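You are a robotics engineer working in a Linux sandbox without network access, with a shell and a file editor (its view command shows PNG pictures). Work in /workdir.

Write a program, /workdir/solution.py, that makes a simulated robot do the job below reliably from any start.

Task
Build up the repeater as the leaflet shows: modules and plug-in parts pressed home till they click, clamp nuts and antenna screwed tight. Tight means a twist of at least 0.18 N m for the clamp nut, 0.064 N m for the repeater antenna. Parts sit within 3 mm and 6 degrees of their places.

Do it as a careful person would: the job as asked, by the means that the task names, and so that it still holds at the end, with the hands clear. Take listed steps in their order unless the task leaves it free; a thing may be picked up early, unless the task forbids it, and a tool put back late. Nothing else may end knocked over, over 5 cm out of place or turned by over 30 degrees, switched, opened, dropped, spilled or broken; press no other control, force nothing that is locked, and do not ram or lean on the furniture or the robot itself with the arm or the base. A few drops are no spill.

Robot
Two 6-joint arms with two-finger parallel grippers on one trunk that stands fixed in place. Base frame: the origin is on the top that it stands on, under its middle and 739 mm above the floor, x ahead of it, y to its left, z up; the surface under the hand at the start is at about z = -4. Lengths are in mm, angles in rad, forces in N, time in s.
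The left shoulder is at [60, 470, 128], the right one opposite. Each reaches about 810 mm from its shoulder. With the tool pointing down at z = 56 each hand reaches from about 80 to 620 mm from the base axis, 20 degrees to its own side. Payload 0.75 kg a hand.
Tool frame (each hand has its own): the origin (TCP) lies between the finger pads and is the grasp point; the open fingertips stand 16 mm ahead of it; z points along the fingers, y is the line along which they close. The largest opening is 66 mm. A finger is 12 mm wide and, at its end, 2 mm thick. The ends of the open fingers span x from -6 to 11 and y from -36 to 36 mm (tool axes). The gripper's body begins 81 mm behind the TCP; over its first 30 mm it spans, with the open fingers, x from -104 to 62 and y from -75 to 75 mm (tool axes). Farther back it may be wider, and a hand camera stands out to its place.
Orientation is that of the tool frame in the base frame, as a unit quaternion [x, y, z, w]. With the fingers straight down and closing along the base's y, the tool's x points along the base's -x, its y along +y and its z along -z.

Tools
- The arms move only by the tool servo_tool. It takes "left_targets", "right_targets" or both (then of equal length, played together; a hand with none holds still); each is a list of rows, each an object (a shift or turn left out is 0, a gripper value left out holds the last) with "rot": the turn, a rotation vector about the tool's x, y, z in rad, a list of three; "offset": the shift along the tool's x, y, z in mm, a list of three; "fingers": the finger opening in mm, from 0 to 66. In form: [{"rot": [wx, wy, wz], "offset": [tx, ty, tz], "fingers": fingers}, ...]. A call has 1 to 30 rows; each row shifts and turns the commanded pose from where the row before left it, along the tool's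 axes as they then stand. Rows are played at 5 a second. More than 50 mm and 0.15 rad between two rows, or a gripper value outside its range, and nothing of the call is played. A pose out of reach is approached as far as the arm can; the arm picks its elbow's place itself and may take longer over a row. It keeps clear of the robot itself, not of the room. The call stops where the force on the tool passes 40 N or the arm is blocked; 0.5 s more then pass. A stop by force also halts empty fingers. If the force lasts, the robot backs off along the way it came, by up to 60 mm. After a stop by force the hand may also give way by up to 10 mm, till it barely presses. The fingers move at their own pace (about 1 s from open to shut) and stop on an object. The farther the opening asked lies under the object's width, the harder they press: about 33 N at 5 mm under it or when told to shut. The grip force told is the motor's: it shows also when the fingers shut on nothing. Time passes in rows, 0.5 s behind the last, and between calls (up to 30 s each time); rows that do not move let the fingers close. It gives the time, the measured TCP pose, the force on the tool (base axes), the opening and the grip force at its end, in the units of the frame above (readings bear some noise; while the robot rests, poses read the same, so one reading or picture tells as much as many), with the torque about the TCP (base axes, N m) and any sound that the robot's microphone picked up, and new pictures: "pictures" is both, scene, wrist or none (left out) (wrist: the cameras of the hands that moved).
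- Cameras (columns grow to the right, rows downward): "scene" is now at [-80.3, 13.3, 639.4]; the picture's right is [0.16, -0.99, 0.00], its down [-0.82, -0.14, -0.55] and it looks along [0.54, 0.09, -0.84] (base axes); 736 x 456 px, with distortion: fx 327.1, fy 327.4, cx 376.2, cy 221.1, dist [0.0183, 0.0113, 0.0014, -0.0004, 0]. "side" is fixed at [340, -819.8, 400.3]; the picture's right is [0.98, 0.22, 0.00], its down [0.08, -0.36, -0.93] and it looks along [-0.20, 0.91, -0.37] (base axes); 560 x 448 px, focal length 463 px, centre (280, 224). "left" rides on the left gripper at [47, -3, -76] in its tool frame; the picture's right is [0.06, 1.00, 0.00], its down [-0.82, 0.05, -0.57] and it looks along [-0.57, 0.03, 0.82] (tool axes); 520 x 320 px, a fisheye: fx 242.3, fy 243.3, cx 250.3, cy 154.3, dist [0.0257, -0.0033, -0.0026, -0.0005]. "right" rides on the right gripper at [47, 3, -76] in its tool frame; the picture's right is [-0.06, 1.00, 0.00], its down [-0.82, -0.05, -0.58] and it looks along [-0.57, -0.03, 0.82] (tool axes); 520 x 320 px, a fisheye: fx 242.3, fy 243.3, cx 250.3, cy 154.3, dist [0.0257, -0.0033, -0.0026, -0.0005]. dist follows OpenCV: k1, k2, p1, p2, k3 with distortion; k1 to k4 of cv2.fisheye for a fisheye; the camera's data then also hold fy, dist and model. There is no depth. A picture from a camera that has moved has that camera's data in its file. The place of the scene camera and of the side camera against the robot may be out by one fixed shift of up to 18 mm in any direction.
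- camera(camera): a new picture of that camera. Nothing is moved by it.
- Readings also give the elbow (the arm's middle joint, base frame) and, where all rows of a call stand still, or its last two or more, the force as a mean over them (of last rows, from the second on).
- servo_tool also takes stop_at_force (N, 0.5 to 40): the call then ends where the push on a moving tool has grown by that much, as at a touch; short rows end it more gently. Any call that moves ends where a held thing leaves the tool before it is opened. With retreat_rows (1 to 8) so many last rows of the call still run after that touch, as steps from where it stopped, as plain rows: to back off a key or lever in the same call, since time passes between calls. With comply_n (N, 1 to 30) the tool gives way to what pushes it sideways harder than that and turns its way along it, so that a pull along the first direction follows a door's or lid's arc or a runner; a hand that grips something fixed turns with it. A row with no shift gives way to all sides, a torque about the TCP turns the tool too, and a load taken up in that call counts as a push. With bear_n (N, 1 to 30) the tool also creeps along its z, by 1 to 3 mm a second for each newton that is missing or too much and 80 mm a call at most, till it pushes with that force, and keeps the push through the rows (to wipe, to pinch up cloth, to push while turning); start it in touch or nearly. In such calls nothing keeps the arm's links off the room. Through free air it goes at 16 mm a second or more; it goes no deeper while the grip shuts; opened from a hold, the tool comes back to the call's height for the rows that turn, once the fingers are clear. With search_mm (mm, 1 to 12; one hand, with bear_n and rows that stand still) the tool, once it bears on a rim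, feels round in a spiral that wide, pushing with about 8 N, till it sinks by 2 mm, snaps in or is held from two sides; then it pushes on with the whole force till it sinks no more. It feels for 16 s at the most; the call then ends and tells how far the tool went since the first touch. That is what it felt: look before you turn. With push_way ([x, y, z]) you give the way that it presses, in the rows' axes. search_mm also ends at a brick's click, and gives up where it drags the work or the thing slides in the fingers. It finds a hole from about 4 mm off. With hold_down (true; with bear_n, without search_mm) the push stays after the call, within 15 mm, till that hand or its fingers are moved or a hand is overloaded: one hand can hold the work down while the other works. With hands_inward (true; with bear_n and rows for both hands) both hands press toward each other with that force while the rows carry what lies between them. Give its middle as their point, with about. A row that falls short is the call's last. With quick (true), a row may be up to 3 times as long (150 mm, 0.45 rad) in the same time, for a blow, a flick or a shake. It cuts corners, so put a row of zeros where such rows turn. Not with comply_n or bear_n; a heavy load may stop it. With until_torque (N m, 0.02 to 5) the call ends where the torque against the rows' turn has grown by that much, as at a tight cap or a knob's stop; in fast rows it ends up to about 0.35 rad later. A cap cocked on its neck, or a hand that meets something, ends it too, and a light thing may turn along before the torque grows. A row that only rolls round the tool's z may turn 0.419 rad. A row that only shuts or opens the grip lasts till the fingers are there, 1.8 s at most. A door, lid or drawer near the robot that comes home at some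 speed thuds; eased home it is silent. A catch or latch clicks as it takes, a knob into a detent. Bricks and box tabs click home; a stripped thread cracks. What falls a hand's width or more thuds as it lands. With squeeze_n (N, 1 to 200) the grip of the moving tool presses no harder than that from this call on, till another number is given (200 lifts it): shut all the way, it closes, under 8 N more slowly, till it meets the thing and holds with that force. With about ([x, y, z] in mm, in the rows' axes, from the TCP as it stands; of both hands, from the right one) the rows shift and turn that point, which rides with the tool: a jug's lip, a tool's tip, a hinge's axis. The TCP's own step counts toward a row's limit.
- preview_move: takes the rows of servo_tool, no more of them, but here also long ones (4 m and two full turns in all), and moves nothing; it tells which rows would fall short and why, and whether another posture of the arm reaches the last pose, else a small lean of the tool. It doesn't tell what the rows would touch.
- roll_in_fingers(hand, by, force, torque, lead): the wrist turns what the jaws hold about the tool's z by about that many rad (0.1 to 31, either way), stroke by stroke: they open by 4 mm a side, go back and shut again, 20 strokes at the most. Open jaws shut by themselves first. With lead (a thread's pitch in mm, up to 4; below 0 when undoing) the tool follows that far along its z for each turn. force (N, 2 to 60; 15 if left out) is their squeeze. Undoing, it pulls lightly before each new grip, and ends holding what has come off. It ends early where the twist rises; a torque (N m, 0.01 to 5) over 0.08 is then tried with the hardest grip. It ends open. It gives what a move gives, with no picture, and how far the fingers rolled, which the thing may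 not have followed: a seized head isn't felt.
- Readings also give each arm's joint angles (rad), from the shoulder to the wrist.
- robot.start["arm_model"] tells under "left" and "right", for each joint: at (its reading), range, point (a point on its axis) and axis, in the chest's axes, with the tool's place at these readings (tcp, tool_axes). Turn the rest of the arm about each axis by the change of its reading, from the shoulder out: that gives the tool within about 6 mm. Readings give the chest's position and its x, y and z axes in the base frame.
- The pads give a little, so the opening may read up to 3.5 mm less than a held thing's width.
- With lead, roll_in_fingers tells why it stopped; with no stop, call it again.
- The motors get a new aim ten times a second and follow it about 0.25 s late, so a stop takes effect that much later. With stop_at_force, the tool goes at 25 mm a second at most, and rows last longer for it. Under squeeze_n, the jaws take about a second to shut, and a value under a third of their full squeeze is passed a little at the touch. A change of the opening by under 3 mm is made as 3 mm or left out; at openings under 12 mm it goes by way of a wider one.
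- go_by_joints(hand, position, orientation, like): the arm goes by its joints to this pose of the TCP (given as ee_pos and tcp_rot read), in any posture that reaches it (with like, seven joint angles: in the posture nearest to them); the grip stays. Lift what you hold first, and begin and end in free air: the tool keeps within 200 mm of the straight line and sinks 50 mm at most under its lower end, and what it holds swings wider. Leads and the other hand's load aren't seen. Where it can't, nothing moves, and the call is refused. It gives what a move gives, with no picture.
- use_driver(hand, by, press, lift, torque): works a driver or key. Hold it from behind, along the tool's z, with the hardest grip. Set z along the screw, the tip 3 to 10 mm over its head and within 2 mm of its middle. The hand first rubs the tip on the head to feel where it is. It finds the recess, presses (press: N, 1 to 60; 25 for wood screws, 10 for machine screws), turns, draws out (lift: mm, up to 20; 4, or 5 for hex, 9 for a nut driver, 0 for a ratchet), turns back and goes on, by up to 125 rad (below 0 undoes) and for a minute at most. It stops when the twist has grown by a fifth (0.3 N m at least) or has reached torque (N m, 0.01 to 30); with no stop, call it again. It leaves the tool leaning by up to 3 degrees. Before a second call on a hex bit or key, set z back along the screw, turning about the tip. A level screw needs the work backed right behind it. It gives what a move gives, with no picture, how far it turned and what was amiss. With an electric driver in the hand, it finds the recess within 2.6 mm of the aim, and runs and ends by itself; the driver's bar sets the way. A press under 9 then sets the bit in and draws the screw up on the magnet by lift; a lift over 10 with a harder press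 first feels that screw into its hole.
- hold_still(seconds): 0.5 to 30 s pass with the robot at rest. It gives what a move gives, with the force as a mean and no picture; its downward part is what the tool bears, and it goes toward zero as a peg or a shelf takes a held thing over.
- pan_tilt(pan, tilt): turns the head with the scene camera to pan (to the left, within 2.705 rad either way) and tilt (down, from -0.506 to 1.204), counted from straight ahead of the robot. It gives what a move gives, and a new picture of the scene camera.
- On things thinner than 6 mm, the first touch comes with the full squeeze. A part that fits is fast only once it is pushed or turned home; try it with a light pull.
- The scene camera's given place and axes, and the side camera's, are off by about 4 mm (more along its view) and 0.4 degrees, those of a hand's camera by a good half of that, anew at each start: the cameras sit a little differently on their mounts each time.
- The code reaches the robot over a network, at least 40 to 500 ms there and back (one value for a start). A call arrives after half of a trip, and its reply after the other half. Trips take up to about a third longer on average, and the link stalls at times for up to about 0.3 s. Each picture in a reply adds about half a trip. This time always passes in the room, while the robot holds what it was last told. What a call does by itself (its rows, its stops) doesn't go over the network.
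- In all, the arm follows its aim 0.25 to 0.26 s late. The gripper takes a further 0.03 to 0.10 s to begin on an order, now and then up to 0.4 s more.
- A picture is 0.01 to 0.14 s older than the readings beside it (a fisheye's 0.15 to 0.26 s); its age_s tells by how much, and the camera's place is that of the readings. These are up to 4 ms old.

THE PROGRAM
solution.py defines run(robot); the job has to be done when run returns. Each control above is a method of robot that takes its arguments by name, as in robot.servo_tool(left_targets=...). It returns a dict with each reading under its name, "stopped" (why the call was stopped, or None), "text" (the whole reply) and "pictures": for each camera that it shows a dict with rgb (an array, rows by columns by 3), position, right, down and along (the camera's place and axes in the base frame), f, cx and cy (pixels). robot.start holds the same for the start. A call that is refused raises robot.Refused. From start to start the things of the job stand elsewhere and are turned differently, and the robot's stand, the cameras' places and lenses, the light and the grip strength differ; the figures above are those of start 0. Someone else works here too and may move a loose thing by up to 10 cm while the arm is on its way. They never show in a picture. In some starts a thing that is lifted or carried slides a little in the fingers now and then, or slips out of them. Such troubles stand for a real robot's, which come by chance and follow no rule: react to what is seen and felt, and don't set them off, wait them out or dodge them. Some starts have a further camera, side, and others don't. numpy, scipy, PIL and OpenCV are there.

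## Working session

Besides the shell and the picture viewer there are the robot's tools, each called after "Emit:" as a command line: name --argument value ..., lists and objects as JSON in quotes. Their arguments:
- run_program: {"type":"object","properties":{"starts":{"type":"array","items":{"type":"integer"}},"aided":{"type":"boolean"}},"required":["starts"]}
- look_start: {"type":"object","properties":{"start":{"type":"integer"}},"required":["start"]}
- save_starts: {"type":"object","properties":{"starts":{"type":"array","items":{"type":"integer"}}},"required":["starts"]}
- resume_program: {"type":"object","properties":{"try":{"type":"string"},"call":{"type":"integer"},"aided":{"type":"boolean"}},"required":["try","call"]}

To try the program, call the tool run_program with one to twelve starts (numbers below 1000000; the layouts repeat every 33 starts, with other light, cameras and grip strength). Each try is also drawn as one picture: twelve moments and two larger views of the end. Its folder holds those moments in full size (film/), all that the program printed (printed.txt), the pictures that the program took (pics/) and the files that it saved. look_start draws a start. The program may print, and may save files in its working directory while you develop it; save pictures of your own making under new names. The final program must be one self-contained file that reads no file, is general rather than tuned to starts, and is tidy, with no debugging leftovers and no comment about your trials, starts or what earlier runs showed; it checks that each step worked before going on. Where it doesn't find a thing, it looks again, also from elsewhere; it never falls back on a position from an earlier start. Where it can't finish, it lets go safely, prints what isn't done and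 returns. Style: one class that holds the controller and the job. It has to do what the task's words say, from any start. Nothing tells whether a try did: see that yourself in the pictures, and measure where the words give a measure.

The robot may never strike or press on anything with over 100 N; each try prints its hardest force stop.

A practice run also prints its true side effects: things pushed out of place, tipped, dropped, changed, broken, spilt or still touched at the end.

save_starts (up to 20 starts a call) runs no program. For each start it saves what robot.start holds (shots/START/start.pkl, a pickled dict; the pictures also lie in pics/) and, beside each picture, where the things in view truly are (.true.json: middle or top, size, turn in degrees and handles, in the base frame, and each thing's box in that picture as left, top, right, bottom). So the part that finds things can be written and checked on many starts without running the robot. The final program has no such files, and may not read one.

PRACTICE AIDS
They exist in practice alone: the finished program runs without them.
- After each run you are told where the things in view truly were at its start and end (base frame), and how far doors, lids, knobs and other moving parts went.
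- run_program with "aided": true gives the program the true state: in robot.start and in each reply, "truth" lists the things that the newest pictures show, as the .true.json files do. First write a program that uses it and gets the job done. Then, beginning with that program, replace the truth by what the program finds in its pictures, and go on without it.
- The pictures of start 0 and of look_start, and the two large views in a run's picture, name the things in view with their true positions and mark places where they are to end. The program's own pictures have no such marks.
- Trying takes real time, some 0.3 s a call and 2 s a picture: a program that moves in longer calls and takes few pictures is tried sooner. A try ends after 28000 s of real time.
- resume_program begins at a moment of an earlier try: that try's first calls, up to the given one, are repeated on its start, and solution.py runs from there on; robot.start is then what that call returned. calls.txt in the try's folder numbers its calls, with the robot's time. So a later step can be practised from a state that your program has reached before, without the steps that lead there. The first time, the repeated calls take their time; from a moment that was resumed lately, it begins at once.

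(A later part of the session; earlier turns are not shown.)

```bash
cd /workdir && wc -l src/* dev/*.py && ls runs | tail -30
```

```text
    15 src/p0_head.py
    84 src/p1_geometry.py
   113 src/p2_arm.py
   348 src/p3_vision.py
    59 src/p4_things.py
   145 src/p5_kit.py
   142 src/p5b_find.py
   298 src/p6_class.py
   111 src/p6b_search.py
    73 src/p7_plan.py
   158 src/p8_handle.py
    64 src/p9_job.py
    34 dev/ba.py
     7 dev/build.py
    21 dev/col.py
     1 dev/core.py
    49 dev/dims.py
    23 dev/dims2.py
    31 dev/dims3.py
    28 dev/dims4.py
    36 dev/dyn.py
    28 dev/dyn2.py
    10 dev/dyn3.py
    15 dev/dyn4.py
    15 dev/ed.py
    21 dev/fake.py
    29 dev/fing.py
    46 dev/fing2.py
    35 dev/fing3.py
    37 dev/geo.py
    55 dev/geo1.py
    15 dev/geo2.py
    15 dev/geo3.py
    64 dev/geo4.py
     6 dev/harness.py
    81 dev/kin.py
    13 dev/kin1.py
    49 dev/kin2.py
    15 dev/kin3.py
    25 dev/lag.py
    12 dev/mont.py
    16 dev/ortho.py
     9 dev/ov.py
    19 dev/plot.py
    82 dev/spy.py
    17 dev/t1.py
    20 dev/t10.py
    18 dev/t11.py
    15 dev/t2.py
    28 dev/t3.py
    11 dev/t4.py
    13 dev/t5.py
    19 dev/t6.py
    11 dev/t7.py
     9 dev/t8.py
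    12 dev/t9.py
    66 dev/tools.py
    20 dev/x1.py
    19 dev/x2.py
  2830 total
003_start0
004_start0
004_start1
004_start2
004_start3
005_start0
005_start9
006_start12
006_start19
006_start8
007_start0
007_start3
007_start8
007_start9
008_start8
008_start9
009_start9
010_start9
011_start9
012_start0
012_start2
012_start8
012_start9
```

```bash
cd /workdir && cat src/p0_head.py src/p1_geometry.py src/p2_arm.py
```

```text
"""Builds up the repeater as its leaflet shows.

Every thing is found by fitting the edges of a model of it to the pictures.
The same fits calibrate the arms and tell how a part sits in the fingers.
Lengths are in mm, angles in rad, forces in N; poses are 4 x 4 matrices.
"""
import itertools
from types import SimpleNamespace as Record

import cv2
import numpy as np
from scipy import ndimage
from scipy.sparse import csgraph
from scipy.spatial.transform import Rotation


# ---------------------------------------------------------------- geometry

DEG = np.pi / 180
EX, EY, EZ = np.eye(3)


def unit(v):
    return v / (np.linalg.norm(v, axis=-1, keepdims=True) + 1e-12)


def dot(a, b):
    return (a * b).sum(-1)


def norm(v):
    return np.linalg.norm(v, axis=-1)


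def wrap(angle, period=2 * np.pi):
    return (angle + period / 2) % period - period / 2


def shift(x=0.0, y=0.0, z=0.0):
    """A pose, or an array of them, that is shifted and not turned."""
    pose = np.zeros(np.broadcast(x, y, z).shape + (4, 4)) + np.eye(4)
    pose[..., 0, 3], pose[..., 1, 3], pose[..., 2, 3] = x, y, z
    return pose


def turn(axis, angle):
    """A pose, or an array of them, that is turned about the axis "x", "y" or "z"."""
    i, j = {"x": (1, 2), "y": (2, 0), "z": (0, 1)}[axis]
    pose = np.zeros(np.shape(angle) + (4, 4)) + np.eye(4)
    pose[..., i, i] = pose[..., j, j] = np.cos(angle)
    pose[..., j, i], pose[..., i, j] = np.sin(angle), -np.sin(angle)
    return pose


def pose_of(position, axes):
    pose = np.eye(4)
    pose[:3, :3], pose[:3, 3] = axes, position
    return pose


def inverse(pose):
    return np.linalg.inv(pose)


def motion(step):
    """The pose for a shift and a rotation vector, six numbers in all."""
    return pose_of(step[:3], cv2.Rodrigues(np.array(step[3:6], float))[0])


def step_of(pose):
    """The inverse of motion()."""
    return np.r_[pose[:3, 3], Rotation.from_matrix(pose[:3, :3]).as_rotvec()]


def nudged(pose, step):
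    """The pose shifted and turned about its own origin, in the outer axes."""
    return pose_of(pose[:3, 3] + step[:3], motion(step)[:3, :3] @ pose[:3, :3])


def difference(pose, origin):
    """The step for which nudged(origin, step) is the pose."""
    return step_of(pose_of(pose[:3, 3] - origin[:3, 3], pose[:3, :3] @ origin[:3, :3].T))


def between(start, end, stride, swing=0.1):
    """Poses on the straight way from one pose to another, without the first."""
    step = difference(end, start)
    count = int(max(norm(step[:3]) / stride, norm(step[3:]) / swing)) + 1
    return np.array([nudged(start, step * (k + 1) / count) for k in range(count)])


def place(pose, points):
    """Points of a frame, or of each of an array of frames, in the outer frame."""
    offset = pose[..., :3, 3] if np.ndim(points) == 1 else pose[..., None, :3, 3]
    return np.asarray(points) @ np.swapaxes(pose[..., :3, :3], -1, -2) + offset


def heading(vector):
    return np.arctan2(vector[..., 1], vector[..., 0])

# ---------------------------------------------------------------- the arms

SHOULDERS = {"left": np.array([60, 470, 128.0]), "right": np.array([60, -470, 128.0])}
HANDS = list(SHOULDERS)
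ELBOW_OFFSET, UPPER_ARM, FOREARM, HAND_LENGTH = 59.55, 300.0, 300.0, 199.75
JOINTS_LOW = np.array([-2.2, -1.5, 0.42, -2.95, 0.3, -2.97])
JOINTS_HIGH = np.array([2.2, 1.17, 2.85, 2.95, 2.15, 2.97])
PARKED = np.array([0, -0.85, 1.9, 0, 1.7, 0])
STIFFNESS = np.array([100, 245, 335, 91, 205, 20]) * 1e3
# A joint trails its aim by this much, and by a share of its sag.
FRICTION, FRICTION_SHARE = np.array([2.2, 3.3, 3.2, 1.5, 2.7, 2.5]) * 1e-3, 0.53


def arm_frames(hand, joints):
    """The poses of the upper arm, the forearm and the tool."""
    q = np.moveaxis(joints, -1, 0)
    upper = shift(*SHOULDERS[hand]) @ turn("z", q[0]) @ turn("y", q[1])
    fore = upper @ shift(ELBOW_OFFSET, 0, UPPER_ARM) @ turn("y", q[2] - np.pi / 2)
    wrist = fore @ shift(FOREARM) @ turn("x", q[3]) @ turn("y", q[4]) @ turn("x", q[5])
    return upper, fore, wrist @ shift(HAND_LENGTH) @ turn("y", np.pi / 2)


def tool_at(hand, joints):
    return arm_frames(hand, joints)[2]


def joints_for(hand, pose):
    """The joint angles for tool poses; the elbow is out of its range where they are too far."""
    axes = (pose @ turn("y", -np.pi / 2))[..., :3, :3]
    wrist = pose[..., :3, 3] - HAND_LENGTH * axes[..., 0] - SHOULDERS[hand]
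    out, up, span, link = norm(wrist[..., :2]), wrist[..., 2], norm(wrist), np.hypot(ELBOW_OFFSET, UPPER_ARM)
    lean = np.arctan2(out, up) - np.arccos(np.clip((link ** 2 + span ** 2 - FOREARM ** 2) / (2 * link * span), -1, 1))
    bend = np.arctan2(out - link * np.sin(lean), up - link * np.cos(lean)) % (2 * np.pi)
    shoulder = lean - np.arctan2(ELBOW_OFFSET, UPPER_ARM)
    m = (turn("y", np.pi / 2 - bend) @ turn("z", -heading(wrist)))[..., :3, :3] @ axes
    return np.stack([heading(wrist), shoulder, bend - shoulder, np.arctan2(m[..., 1, 0], -m[..., 2, 0]),
                     np.arccos(np.clip(m[..., 0, 0], -1, 1)), np.arctan2(m[..., 0, 1], m[..., 0, 2])], -1)


def sag_of(hand, joints, push):
    """How far the soft joints give under the arm's weight, while the fingertips push down with a force."""
    _, fore, tool = arm_frames(hand, joints + 1e-5 * np.eye(7, 6))
    energy = 12.2 * fore[:, 2, 3] + 2660 * fore[:, 2, 0] + 580 * tool[:, 2, 2] - push * place(tool, FINGER_TIP)[:, 2]
    return (energy[6] - energy[:6]) / 1e-5 / STIFFNESS


def joint_room(joints):
    """How far the joint that is nearest to the end of its range is from it."""
    return np.minimum(joints - JOINTS_LOW, JOINTS_HIGH - joints).min(-1)


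def rows_for(change):
    """How many rows a change of the joint angles takes."""
    change = abs(change)
    return np.maximum.reduce([change.sum(-1) / 0.19, change.max(-1) / 0.11, change[..., :3].sum(-1) / 0.09])


def joint_path(start, end):
    """Joint angles from start to end, without the first, in steps that make one row each."""
    return np.linspace(start, end, int(rows_for(end - start)) + 2)[1:]


# Cross-sections of a finger: z, least x, greatest x, and its inner and outer face beyond the opening.
FINGER = np.array([(-75, -25, 24, 7, 21), (-50, -25, 28, 6.5, 21), (-40, -21.5, 23, 5.5, 20),
                   (-14, -12, 16.5, 3, 13), (16.4, -1.1, 8.6, 0, 2.3)])
HAND_CAMERA = np.array([47, 0, -76])
FINGER_TIP, PAD = np.array([3.75, 0, 16.4]), np.array([3.5, 0, 11])
# Balls (x, y, z, radius) that hold the gripper's body, its cameras and the forearm, with room to spare.
HAND_BALLS = np.array([(x, y, -97, 24) for x in (-12, 12) for y in (-64, -32, 0, 32, 64)]
                      + [(50, 0, -89, 20), (-84, -10, -112, 34), (-84, 10, -112, 34), (-40, -22, -122, 30),
                         (-40, 22, -122, 30), (0, 0, -135, 42), (0, 0, -168, 42), (0, 0, -200, 45)])
FOREARM_BALLS = np.array([(x, 0, 0, 48) for x in range(0, 280, 45)])


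def finger_corners(width, levels):
    """The corners of both fingers' cross-sections, by finger, level and corner."""
    low, high, inner, outer = (np.interp(levels, FINGER[:, 0], FINGER[:, k]) for k in range(1, 5))
    return np.array([[np.c_[x, side * (width / 2 + y), levels] for x in (low, high) for y in (inner, outer)]
                     for side in (-1, 1)]).swapaxes(1, 2)


def finger_balls(width):
    corners = finger_corners(width, np.array([16.4, 12, 7, 1, -6, -14, -22, -31, -40, -50, -62, -75]))
    points = np.concatenate([corners, corners[:, :, 1::2].mean(2, keepdims=True)], 2).reshape(-1, 3)
    return np.c_[points, (16.4 - points[:, 2]) * 0.04]


def balls_at(pose, balls):
    centres = place(pose, balls[:, :3])
    return np.concatenate([centres, 0 * centres[..., :1] + balls[:, 3:]], -1)


def clearance(balls, bodies, cap=30.0):
    """For each set of balls its least distance, up to the cap, from the (model, pose) bodies."""
    flat = balls.reshape(-1, 4)
    gaps = np.full(len(flat), cap)
    if not len(flat):
        return np.zeros(balls.shape[:-2])
    low, high = (flat[:, :3] - flat[:, 3:] - cap).T.copy(), (flat[:, :3] + flat[:, 3:] + cap).T.copy()
    least, most = low.min(1), high.max(1)
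    for shape, pose in bodies:
        for box in shape.boxes:
            middle, half = place(pose, (box[0] + box[1]) / 2), (box[1] - box[0]) / 2
            reach = abs(pose[:3, :3]) @ half
            if (least > middle + reach).any() or (most < middle - reach).any():
                continue
            near = np.flatnonzero(low[2] < middle[2] + reach[2])
            for k in (0, 1):
                near = near[(low[k, near] < middle[k] + reach[k]) & (high[k, near] > middle[k] - reach[k])]
            out = abs((flat[near, :3] - middle) @ pose[:3, :3]) - half
            gaps[near] = np.minimum(gaps[near], norm(np.maximum(out, 0)) + np.minimum(out.max(1), 0) - flat[near, 3])
    return gaps.reshape(balls.shape[:-1]).min(-1)
```

```bash
cd /workdir && cat src/p3_vision.py src/p4_things.py
```

```text
# ---------------------------------------------------------------- pictures

PAINTS = {
    "red": (145, 40, 34), "blue": (42, 76, 153), "green": (40, 104, 50), "yellow": (196, 157, 30),
    "orange": (180, 74, 28), "purple": (92, 52, 135), "teal": (36, 112, 110), "pink": (190, 92, 125),
    "brown": (88, 54, 38), "beige": (182, 163, 120), "gold": (170, 140, 78),
    "light": None, "dark": None, "any": None,
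}
PAINT_NAMES = list(PAINTS)


def make_view(picture):
    """A picture with its lens and the camera's pose as the robot reads it."""
    left, _, right = np.linalg.svd(np.stack([picture[k] for k in ("right", "down", "along")], 1))
    rgb, fisheye = np.asarray(picture["rgb"], np.float32), picture.get("model") == "fisheye"
    v, u = np.indices(rgb.shape[:2])
    return Record(
        rgb=rgb, soft=cv2.GaussianBlur(rgb, (0, 0), 0.7), pose=pose_of(picture["position"], left @ right),
        focal=np.array([picture["f"], picture.get("fy", picture["f"])]), centre=np.array([picture["cx"], picture["cy"]]),
        dist=np.array(picture.get("dist", np.zeros(5)), float), fisheye=fisheye, slopes={}, lenient=False,
        clear=np.hypot(u - picture["cx"], v - picture["cy"]) * fisheye < 1.09 * picture["f"])


def project(view, points):
    """Pixels of points that are given in the camera's frame."""
    x, y, z = np.moveaxis(points, -1, 0)
    k = view.dist
    if view.fisheye:
        r = np.hypot(x, y) + 1e-9
        angle = np.minimum(np.arctan2(r, z), 1.6)
        a2 = angle * angle
        gain = angle * (1 + a2 * (k[0] + a2 * (k[1] + a2 * (k[2] + a2 * k[3])))) / r
        u, v = x * gain, y * gain
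    else:
        x, y = x / np.maximum(z, 1), y / np.maximum(z, 1)
        r2 = np.minimum(x * x + y * y, 3.5)
        gain = 1 + r2 * (k[0] + r2 * (k[1] + r2 * k[4]))
        u = x * gain + 2 * k[2] * x * y + k[3] * (r2 + 2 * x * x)
        v = y * gain + k[2] * (r2 + 2 * y * y) + 2 * k[3] * x * y
    return np.stack([u, v], -1) * view.focal + view.centre


def pixels_of(view, points):
    return project(view, place(inverse(view.pose), points))


def rays_of(view, pixels):
    """Directions in the base frame along which pixels look."""
    matrix = np.array([[view.focal[0], 0, view.centre[0]], [0, view.focal[1], view.centre[1]], [0, 0, 1]])
    undistort = cv2.fisheye.undistortPoints if view.fisheye else cv2.undistortPoints
    flat = undistort(np.asarray(pixels, float).reshape(-1, 1, 2), matrix, view.dist).reshape(-1, 2)
    return unit(np.c_[flat, np.ones(len(flat))] @ view.pose[:3, :3].T)


def on_level(view, pixels, height):
    rays = rays_of(view, pixels)
    return view.pose[:3, 3] + rays * (height - view.pose[2, 3]) / np.minimum(rays[:, 2:], -1e-3)


def lookup(image, pixels):
    """Values of the nearest pixels; zero outside the image."""
    u, v = np.rint(pixels[..., 0]).astype(int), np.rint(pixels[..., 1]).astype(int)
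    inside = (u >= 2) & (v >= 2) & (u < image.shape[1] - 2) & (v < image.shape[0] - 2)
    return image[v * inside, u * inside] * inside


def sample(image, pixels):
    return cv2.remap(image, pixels.astype(np.float32), None, cv2.INTER_LINEAR, borderMode=cv2.BORDER_REPLICATE)


def chroma(rgb):
    """Hue and saturation as a complex number that shading leaves alone."""
    r, g, b = np.moveaxis(np.asarray(rgb, np.float32), -1, 0)
    return (r - (g + b) / 2 + 0.866j * (g - b)) / (r + g + b + 25)


def likeness(rgb, paint):
    """Is about one higher on the paint than beside it."""
    if PAINTS[paint] is None:
        return np.log(rgb.mean(-1) + 12) * (-3 if paint == "dark" else 3)
    ratio = chroma(rgb) / chroma(PAINTS[paint])
    return np.clip(1.3 * (ratio.real - 2 * np.maximum(abs(ratio.imag) - 0.1, 0)), 0, 1.2)


# ---------------------------------------------------------------- models

def strokes(start, end, front, back, paint, radius=0.0, spacing=2.5):
    """Samples of an edge that shows while its front face is seen and its back face is not."""
    start, end = np.array(start, float), np.array(end, float)
    length = np.linalg.norm(end - start)
    count = int(np.clip(round(length / spacing), 1, 16))
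    points = start + np.outer((np.arange(count) + 0.8) / (count + 0.6), end - start)
    rest = np.r_[unit(end - start), front, back, radius, length / count, PAINT_NAMES.index(paint)]
    return np.c_[points, np.tile(rest, (count, 1))]


def model(*pieces):
    """Edges to fit and boxes that fill space, of several pieces together."""
    edges = []
    for piece in pieces:
        others = [box for other in pieces if other is not piece and piece.boxes for box in other.boxes]
        points, others = piece.edges[:, None, :3], np.reshape(others, (-1, 2, 3))
        edges.append(piece.edges[~((points > others[:, 0] - 0.2) & (points < others[:, 1] + 0.2)).all(2).any(1)])
    boxes = [box for piece in pieces for box in piece.boxes]
    return Record(edges=np.vstack(edges), boxes=boxes, radius=norm(np.abs(boxes).max(1)).max() + 2)


def mark(corners, paint):
    """A flat patch; its corners run anticlockwise as it is seen."""
    corners = np.array(corners, float)
    normal = unit(np.cross(corners[1] - corners[0], corners[2] - corners[1]))
    return Record(boxes=[], edges=np.vstack(
        [strokes(a, b, normal, -normal, paint, spacing=2) for a, b in zip(corners, np.roll(corners, -1, 0))]))


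def oblong(middle, width, height, paint, across=EX, up=EY):
    return mark([middle + i * width / 2 * across + j * height / 2 * up
                 for i, j in ((-1, -1), (1, -1), (1, 1), (-1, 1))], paint)


def disc(middle, diameter, paint, up=EY):
    count = int(np.clip(diameter * 1.5, 10, 24))
    angles = np.arange(count)[:, None] * 2 * np.pi / count
    return mark(middle + diameter / 2 / np.cos(np.pi / count) * (np.cos(angles) * EX + np.sin(angles) * up), paint)


def solid(low, high):
    return Record(edges=np.zeros((0, 15)), boxes=[np.array([low, high], float)])


def block(width, depth, foot, top, paint, rounding=0.0, x=0.0, y=0.0):
    """A box with rounded edges."""
    middle, half = np.array([x, y, (foot + top) / 2]), np.array([width, depth, top - foot]) / 2
    edges = []
    for front, back in itertools.permutations([EX, EY, EZ, -EX, -EY, -EZ], 2):
        along = np.cross(front, back)
        if along.any():
            centre, reach = middle + (front + back) * (half - rounding), along * (half - rounding)
            edges.append(strokes(centre - reach, centre + reach, front, back, paint, rounding))
    return Record(edges=np.vstack(edges), boxes=[np.array([middle - half, middle + half])])


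def rod(diameter, foot, top, paint, x=0.0, y=0.0):
    """An upright cylinder."""
    low, high, radius = np.array([x, y, foot]), np.array([x, y, top]), diameter / 2
    edges = [strokes(a, b, 0 * EX, 0 * EX, paint, radius, 2) for a, b in ((low, high), (high, low))]
    for end, facing in ((high, 1), (low, -1)):
        near = disc(end, diameter, paint, facing * EY).edges
        near[:, 9:12] = unit(near[:, :3] - end)
        far = np.c_[near[:, :3], -near[:, 3:6], near[:, 9:12], near[:, 6:9], near[:, 12:]]
        edges += [near, far]
    half = np.array([radius, radius, 0])
    return Record(edges=np.vstack(edges), boxes=[np.array([low - half, high + half])])


def hidden(eye, points, boxes, margin, inside):
    """Which points have a box, grown by the margin, between them and the eye, or else lie inside one if that counts."""
    way = 1 / (eye - points + 1e-9).T
    result = np.zeros(len(points), bool)
    for low, high in boxes:
        near, far = (low - margin - points).T * way, (high + margin - points).T * way
        enter, leave = np.maximum.reduce(list(np.minimum(near, far))), np.minimum.reduce(list(np.maximum(near, far)))
        result |= (enter < leave) & ((leave if inside else enter) > 0) & (enter < 1)
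    return result


def unhidden(eye, points, hiders):
    """Which points the eye sees past the (model, pose) hiders."""
    seen = np.ones(len(points), bool)
    if not len(points):
        return seen
    middle = points.mean(0)
    way, breadth = eye - middle, norm(points - middle).max()
    for shape, pose in hiders:
        offset = pose[:3, 3] - middle
        if norm(offset - way * np.clip(offset @ way / (way @ way), 0, 1)) < breadth + shape.radius:
            into = inverse(pose)
            seen &= ~hidden(place(into, eye), place(into, points), shape.boxes, 1.0, True)
    return seen


def outline(sight):
    """The edge samples of a model that a view shows, and how they move with the model."""
    view, edges = sight.view, sight.model.edges
    pose = inverse(sight.camera) @ sight.pose
    eye = inverse(pose)[:3, 3]
    gaze = unit(edges[:, :3] - eye)
    front, back = dot(gaze, edges[:, 6:9]), dot(gaze, edges[:, 9:12])
    flat = dot(edges[:, 6:9], edges[:, 9:12]) < -0.9
    shown = (front <= np.where(flat, -0.2, 0)) & (back >= 0)
    edges, gaze = edges[shown], gaze[shown]
    outward = unit(np.cross(gaze, edges[:, 3:6]))
    own = edges[:, :3] + outward * edges[:, 12:13]
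    points = place(pose, own)
    pixels = project(view, points)
    keep = lookup(view.clear, pixels) & ~hidden(eye, own, sight.model.boxes, 0.15, False)
    keep[keep] = unhidden(sight.camera[:3, 3], place(sight.pose, own[keep]), sight.hiders)
    edges, points, pixels = edges[keep], points[keep], pixels[keep]
    flow = np.stack([project(view, points + 0.01 * axis) - pixels for axis in np.eye(3)], -1) / 0.01
    tangent = np.einsum("nij,nj->ni", flow, edges[:, 3:6] @ pose[:3, :3].T)
    flow = np.concatenate([flow, np.cross((points - pose[:3, 3])[:, None], flow)], -1)
    return Record(pixels=pixels, normals=unit(np.c_[-tangent[:, 1], tangent[:, 0]]), flow=flow,
                  weights=np.minimum(np.linalg.norm(tangent, axis=1) * edges[:, 13] / 4, 1),
                  paints=edges[:, 14].astype(int))


def find_edges(view, line, reach):
    """How far along its normal each sample's edge lies in the picture, and how clear it is."""
    span = int(np.ceil(reach.max())) + 4
    steps = np.arange(-span, span + 0.1, 0.5)
    colours = sample(view.soft, line.pixels[:, None] + line.normals[:, None] * steps[:, None])
    fall = np.zeros(colours.shape[:2])
    for index in np.unique(line.paints):
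        level = likeness(colours[line.paints == index], PAINT_NAMES[index])
        drop = level[:, :-6] - level[:, 6:]
        fall[line.paints == index, 3:-3] = abs(drop) if PAINT_NAMES[index] == "any" else drop
    if view.lenient:
        change = norm(np.log((colours[:, :-6] + 12) / (colours[:, 6:] + 12)))
        fall[:, 3:-3] = np.maximum(fall[:, 3:-3], 0.5 * np.tanh(2.5 * change))
    peak = (fall >= np.roll(fall, 1, 1)) & (fall >= np.roll(fall, -1, 1)) & (abs(steps) <= reach[:, None])
    merit = np.where(peak, np.tanh(1.5 * fall) * np.exp(-0.7 * (steps / reach[:, None]) ** 2), 0)
    rows = np.arange(len(merit))
    best = np.clip(merit.argmax(1), 6, len(steps) - 7)
    near = colours[rows[:, None], best[:, None] + np.arange(-6, 7)]
    level = dot(near, (near[:, 3] - near[:, 9])[:, None])
    slope = level[:, :-2] - level[:, 2:]
    top = slope[:, 2:-2].argmax(1) + 2
    before, at, after = (slope[rows, top + k] for k in (-1, 0, 1))
    fine = np.clip(0.5 * (before - after) / np.minimum(before - 2 * at + after, -1e-6), -1, 1)
    clarity = np.clip((fall[rows, best] - 0.12) / 0.35, 0, 1) * (merit[rows, best] > 0)
    return steps[best] + 0.5 * (top - 5 + fine), clarity


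def edge_field(view, paint):
    """For each pixel the direction in which the paint ends nearby, as a complex number."""
    if paint not in view.slopes:
        level = cv2.GaussianBlur(likeness(view.soft, paint).astype(np.float32), (0, 0), 1.3)
        slope = -(cv2.Sobel(level, -1, 1, 0) + 1j * cv2.Sobel(level, -1, 0, 1))
        view.slopes[paint] = (slope / np.hypot(abs(slope), 0.7) * view.clear).astype(np.complex64)
    return view.slopes[paint]


def agreement(view, line, shifts, skip):
    """How much of an outline lies on edges after each shift of its samples, of which some are skipped."""
    pixels, normals, weights, paints = (a[::skip] for a in (line.pixels, line.normals, line.weights, line.paints))
    score, pixels = np.zeros(len(shifts)), pixels + shifts
    for index in np.unique(paints):
        some = paints == index
        slope = lookup(edge_field(view, PAINT_NAMES[index]), pixels[:, some]) * (normals[some] @ [1, -1j])
        along = abs(slope.real) if PAINT_NAMES[index] == "any" else slope.real
        score += np.maximum(along - abs(slope.imag), 0) @ weights[some] * skip
    return score


def rough_guesses(sights, lines, flows, count):
    """The likeliest parameters, from a grid along the directions that move the picture most."""
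    flow = np.concatenate(flows)
    _, sizes, ways = np.linalg.svd(flow.reshape(-1, flow.shape[-1]) / np.sqrt(len(flow)), full_matrices=False)
    wide = min(int((sizes > 1.6).sum()), 4)
    if not wide:
        return [np.zeros(flow.shape[-1])]
    pitch = max(2.2, (np.prod(5 * sizes[:wide]) / 24000) ** (1 / wide))
    axes = [np.arange(-int(2.6 * size / pitch), int(2.6 * size / pitch) + 1) * pitch for size in sizes[:wide]]
    grid = np.stack(np.meshgrid(*axes), -1).reshape(-1, wide)
    grid = grid[np.linalg.norm(grid / sizes[:wide], axis=1) <= 2.9]
    trials = (grid / sizes[:wide]) @ ways[:wide]
    score, skip = np.zeros(len(trials)), 1 + len(flow) // 170
    for sight, line, flow in zip(sights, lines, flows):
        score += agreement(sight.view, line, np.tensordot(trials, flow[::skip], (1, 2)), skip)
    score = score / (sum(line.weights.sum() for line in lines) + 1e-9) - 0.006 * dot(trials, trials)
    guesses, floor = [], 0.7 * score.max()
    while len(guesses) < count and (not guesses or score.max() > floor):
        best = score.argmax()
        guesses.append(trials[best])
        score[np.linalg.norm(grid - grid[best], axis=1) < 2.5 * pitch] = -np.inf
    return guesses


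def sight_of(view, shape, pose, camera=None, hiders=()):
    """A model at a pose as a view should show it; hiders are (model, pose) pairs."""
    return Record(view=view, model=shape, pose=pose, camera=view.pose if camera is None else camera, hiders=hiders)


def fit(sights_at, spread, tries=3):
    """Finds the parameters for which the sights that sights_at() lists match their pictures.

    The spread tells how far the parameters may be from zero: one deviation for each, or a
    root of their covariance. The share in the result is the part of the edges that was found.
    """
    root = np.diag(spread) if np.ndim(spread) == 1 else np.asarray(spread)
    size = root.shape[1]

    def relative(scaled):
        return [inverse(sight.camera) @ sight.pose for sight in sights_at(root @ scaled)]

    base = relative(np.zeros(size))
    moves = np.stack([[difference(a, b) * 1e3 for a, b in zip(relative(1e-3 * axis), base)]
                      for axis in np.eye(size)], -1)

    def settle(scaled):
        for reach in (6, 4, 3, 2.5, 2.5):
            tolerance = max(0.3 * reach, 0.8)
            stiffness, pull = np.zeros((size, size)), np.zeros(size)
            found, sought = [], []
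            for sight, move in zip(sights_at(root @ scaled), moves):
                line = outline(sight)
                sought.append(line.weights.sum())
                if not len(line.pixels):
                    found.append(0.0)
                    continue
                gaps, clarity = find_edges(sight.view, line, np.full(len(line.pixels), reach))
                slopes = np.einsum("ni,nij->nj", line.normals, line.flow) @ move
                weights = line.weights * clarity / (1 + (gaps / tolerance) ** 2) ** (1 if reach > 3 else 2)
                weights = weights / (0.25 + 0.01 * weights.sum())
                stiffness += slopes.T @ (slopes * weights[:, None])
                pull += slopes.T @ (gaps * weights)
                found.append((line.weights * clarity / (1 + (gaps / 1.2) ** 4)).sum())
            scaled = scaled + np.linalg.solve(stiffness + np.eye(size), pull - scaled)
        found, sought = np.array(found), np.array(sought)
        return Record(x=root @ scaled, cov=root @ np.linalg.inv(stiffness + np.eye(size)) @ root.T,
                      share=found.sum() / (sought.sum() + 1), shares=found / (sought + 1),
                      found=found, sought=sought, strain=np.linalg.norm(scaled))

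    sights = sights_at(np.zeros(len(root)))
    lines = [outline(sight) for sight in sights]
    guesses = [np.zeros(size)]
    if tries and sum(len(line.pixels) for line in lines):
        guesses = rough_guesses(sights, lines, [line.flow @ move for line, move in zip(lines, moves)], tries)
    return max(map(settle, guesses), key=lambda result: result.share - 0.004 * result.strain ** 2)



def plan_of(view, frame, xs, ys):
    """The picture redrawn from above on the frame's xy plane, and where the view has that plane clear."""
    x, y = np.meshgrid(xs, ys)
    points = place(inverse(view.pose) @ frame, np.c_[x.ravel(), y.ravel(), 0 * x.ravel()]).reshape(*x.shape, 3)
    pixels = project(view, points)
    return sample(view.rgb, pixels), lookup(view.clear, pixels) & (points[..., 2] > 0)


def cover(view, hulls, margin):
    """Marks the convex hulls of sets of points, in the camera's frame, as not clear."""
    covered = np.zeros(view.clear.shape, np.uint8)
    for points in hulls:
        cv2.fillConvexPoly(covered, cv2.convexHull(np.rint(project(view, points)).astype(np.int32)), 1)
    view.clear &= cv2.dilate(covered, cv2.getStructuringElement(cv2.MORPH_ELLIPSE, (2 * margin + 1,) * 2)) == 0
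    view.slopes.clear()

# ---------------------------------------------------------------- the bench and the kit
# The bench's frame and the chassis's lie on the table under the chassis: x to the right, y to the rear.

def at(x, y, z):
    return np.array([x, y, z], float)


BAYS = {"red": -78, "blue": -26, "green": 26, "yellow": 78}
BAY_FLOOR, CHASSIS_TOP, MODULE_TOP, STUD_TOP = 12.0, 40.0, 72.0, 91.0
POST_X, POST_Y, BAR_REST = 116.0, 46.0, 12.0
SOCKET = at(117.8, -50.1, 50.5)
TRAY_AT = at(300, 10, 18)


def chassis_model():
    pieces = [solid((-136, y - 7, 0), (136, y + 7, CHASSIS_TOP - 0.6)) for y in (-68.5, 67.5)]
    ribs = np.r_[-136, np.add.outer(list(BAYS.values()), (-16.8, 16.8)).ravel(), 136]
    pieces += [solid((a, -75, 0), (b, 75, CHASSIS_TOP - 0.6)) for a, b in ribs.reshape(-1, 2)]
    for paint, x in BAYS.items():
        pieces += [oblong(at(x, -0.9, CHASSIS_TOP - 0.5), 33.7, 122.1, "dark"), oblong(at(x, 0, 13), 8.5, 60.5, "light"),
                   oblong(at(x, -75.6, 32.5), 32.4, 9.1, paint, up=EZ)]
    for x in (-POST_X, POST_X):
        pieces += [disc(at(x, POST_Y, MODULE_TOP + 0.3), 14.1, "light"),
                   solid((x - 6, POST_Y - 6, 0), (x + 6, POST_Y + 6, MODULE_TOP)),
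                   solid((x - 2.3, POST_Y - 2.3, 0), (x + 2.3, POST_Y + 2.3, STUD_TOP))]
    return model(*pieces, disc(SOCKET, 18.2, "light"), solid(SOCKET - (8, 8, 12), SOCKET + (8, 8, 0)),
                 solid(SOCKET - (2.5, 2.5, 0), SOCKET + (2.5, 2.5, 9)), solid((-136, -75, 0), (136, 75, BAY_FLOOR - 0.5)))


def tray_model():
    pieces = [oblong(TRAY_AT, 240, 209.8, "light"), solid(TRAY_AT - (120, 105, 18), TRAY_AT + (120, 105, 0))]
    pieces += [disc(TRAY_AT + (x + dx, -80.1, 0), 6.7, "dark") for x in (-90, -30, 30) for dx in (-17, 17)]
    pieces += [oblong(TRAY_AT + (x, -27, 0), 14.1, 7, "dark") for x in (-90, -30, 30, 90)]
    return model(*pieces, *(oblong(TRAY_AT + (x, 26, 0), 22.2, 5, "dark") for x in (-90, -30)))


def fingers_model(width):
    """The edges of the fingers that their own camera sees against what lies behind."""
    edges = []
    for ends in ([(14.84, 15, -14), (8.58, 2.53, 16.37)], [(8.58, 0, 16.37), (-1.09, 0, 16.38)],
                 [(-1.09, 0, 16.38), (-17.57, 4.48, -30)]):
        ends = np.array(ends) + width / 2 * EY
        edges += [strokes(*pair, 0 * EX, 0 * EX, "dark", spacing=1.5) for pair in (ends, ends[::-1] * (1, -1, 1))]
    return Record(edges=np.vstack(edges), boxes=[])


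CHASSIS, TRAY = chassis_model(), tray_model()
TABLE = model(solid((-1500, -1500, -100), (1500, 1500, 0)))
ROOM = model(solid((-800, -900, 0), (-600, 500, 900)), solid((-800, 362, 0), (1500, 600, 900)))
OTHER_KIT = model(solid((485, -48, 0), (730, 92, 22)), solid((485, -85, 15), (730, 115, 50)),
                  solid((640, -90, 0), (730, 110, 90)), solid((715, -150, 0), (1400, 400, 330)))
LEAFLET = model(solid((-215, 0, -120), (215, 300, 0)))
LEAFLET_AT = shift(0, 152, 0) @ turn("x", 56 * DEG)
STAND = model(solid((-50, -50, 0), (50, 50, 60)), solid((-25, -58, 0), (25, 58, 45)), solid((-58, -25, 0), (58, 25, 45)),
              solid((-200, -30, 0), (28, 30, 200)), solid((-250, -60, 200), (0, 60, 720)),
              *(solid((-190, y - 70, 0), (130, y + 70, 80)) for y in (-470, 470)),
              *(solid((15, y - 55, 0), (105, y + 55, 170)) for y in (-470, 470)),
              *(solid((-200, y - 104, -20), (160, y + 104, 3)) for y in (-470, 470)))
```

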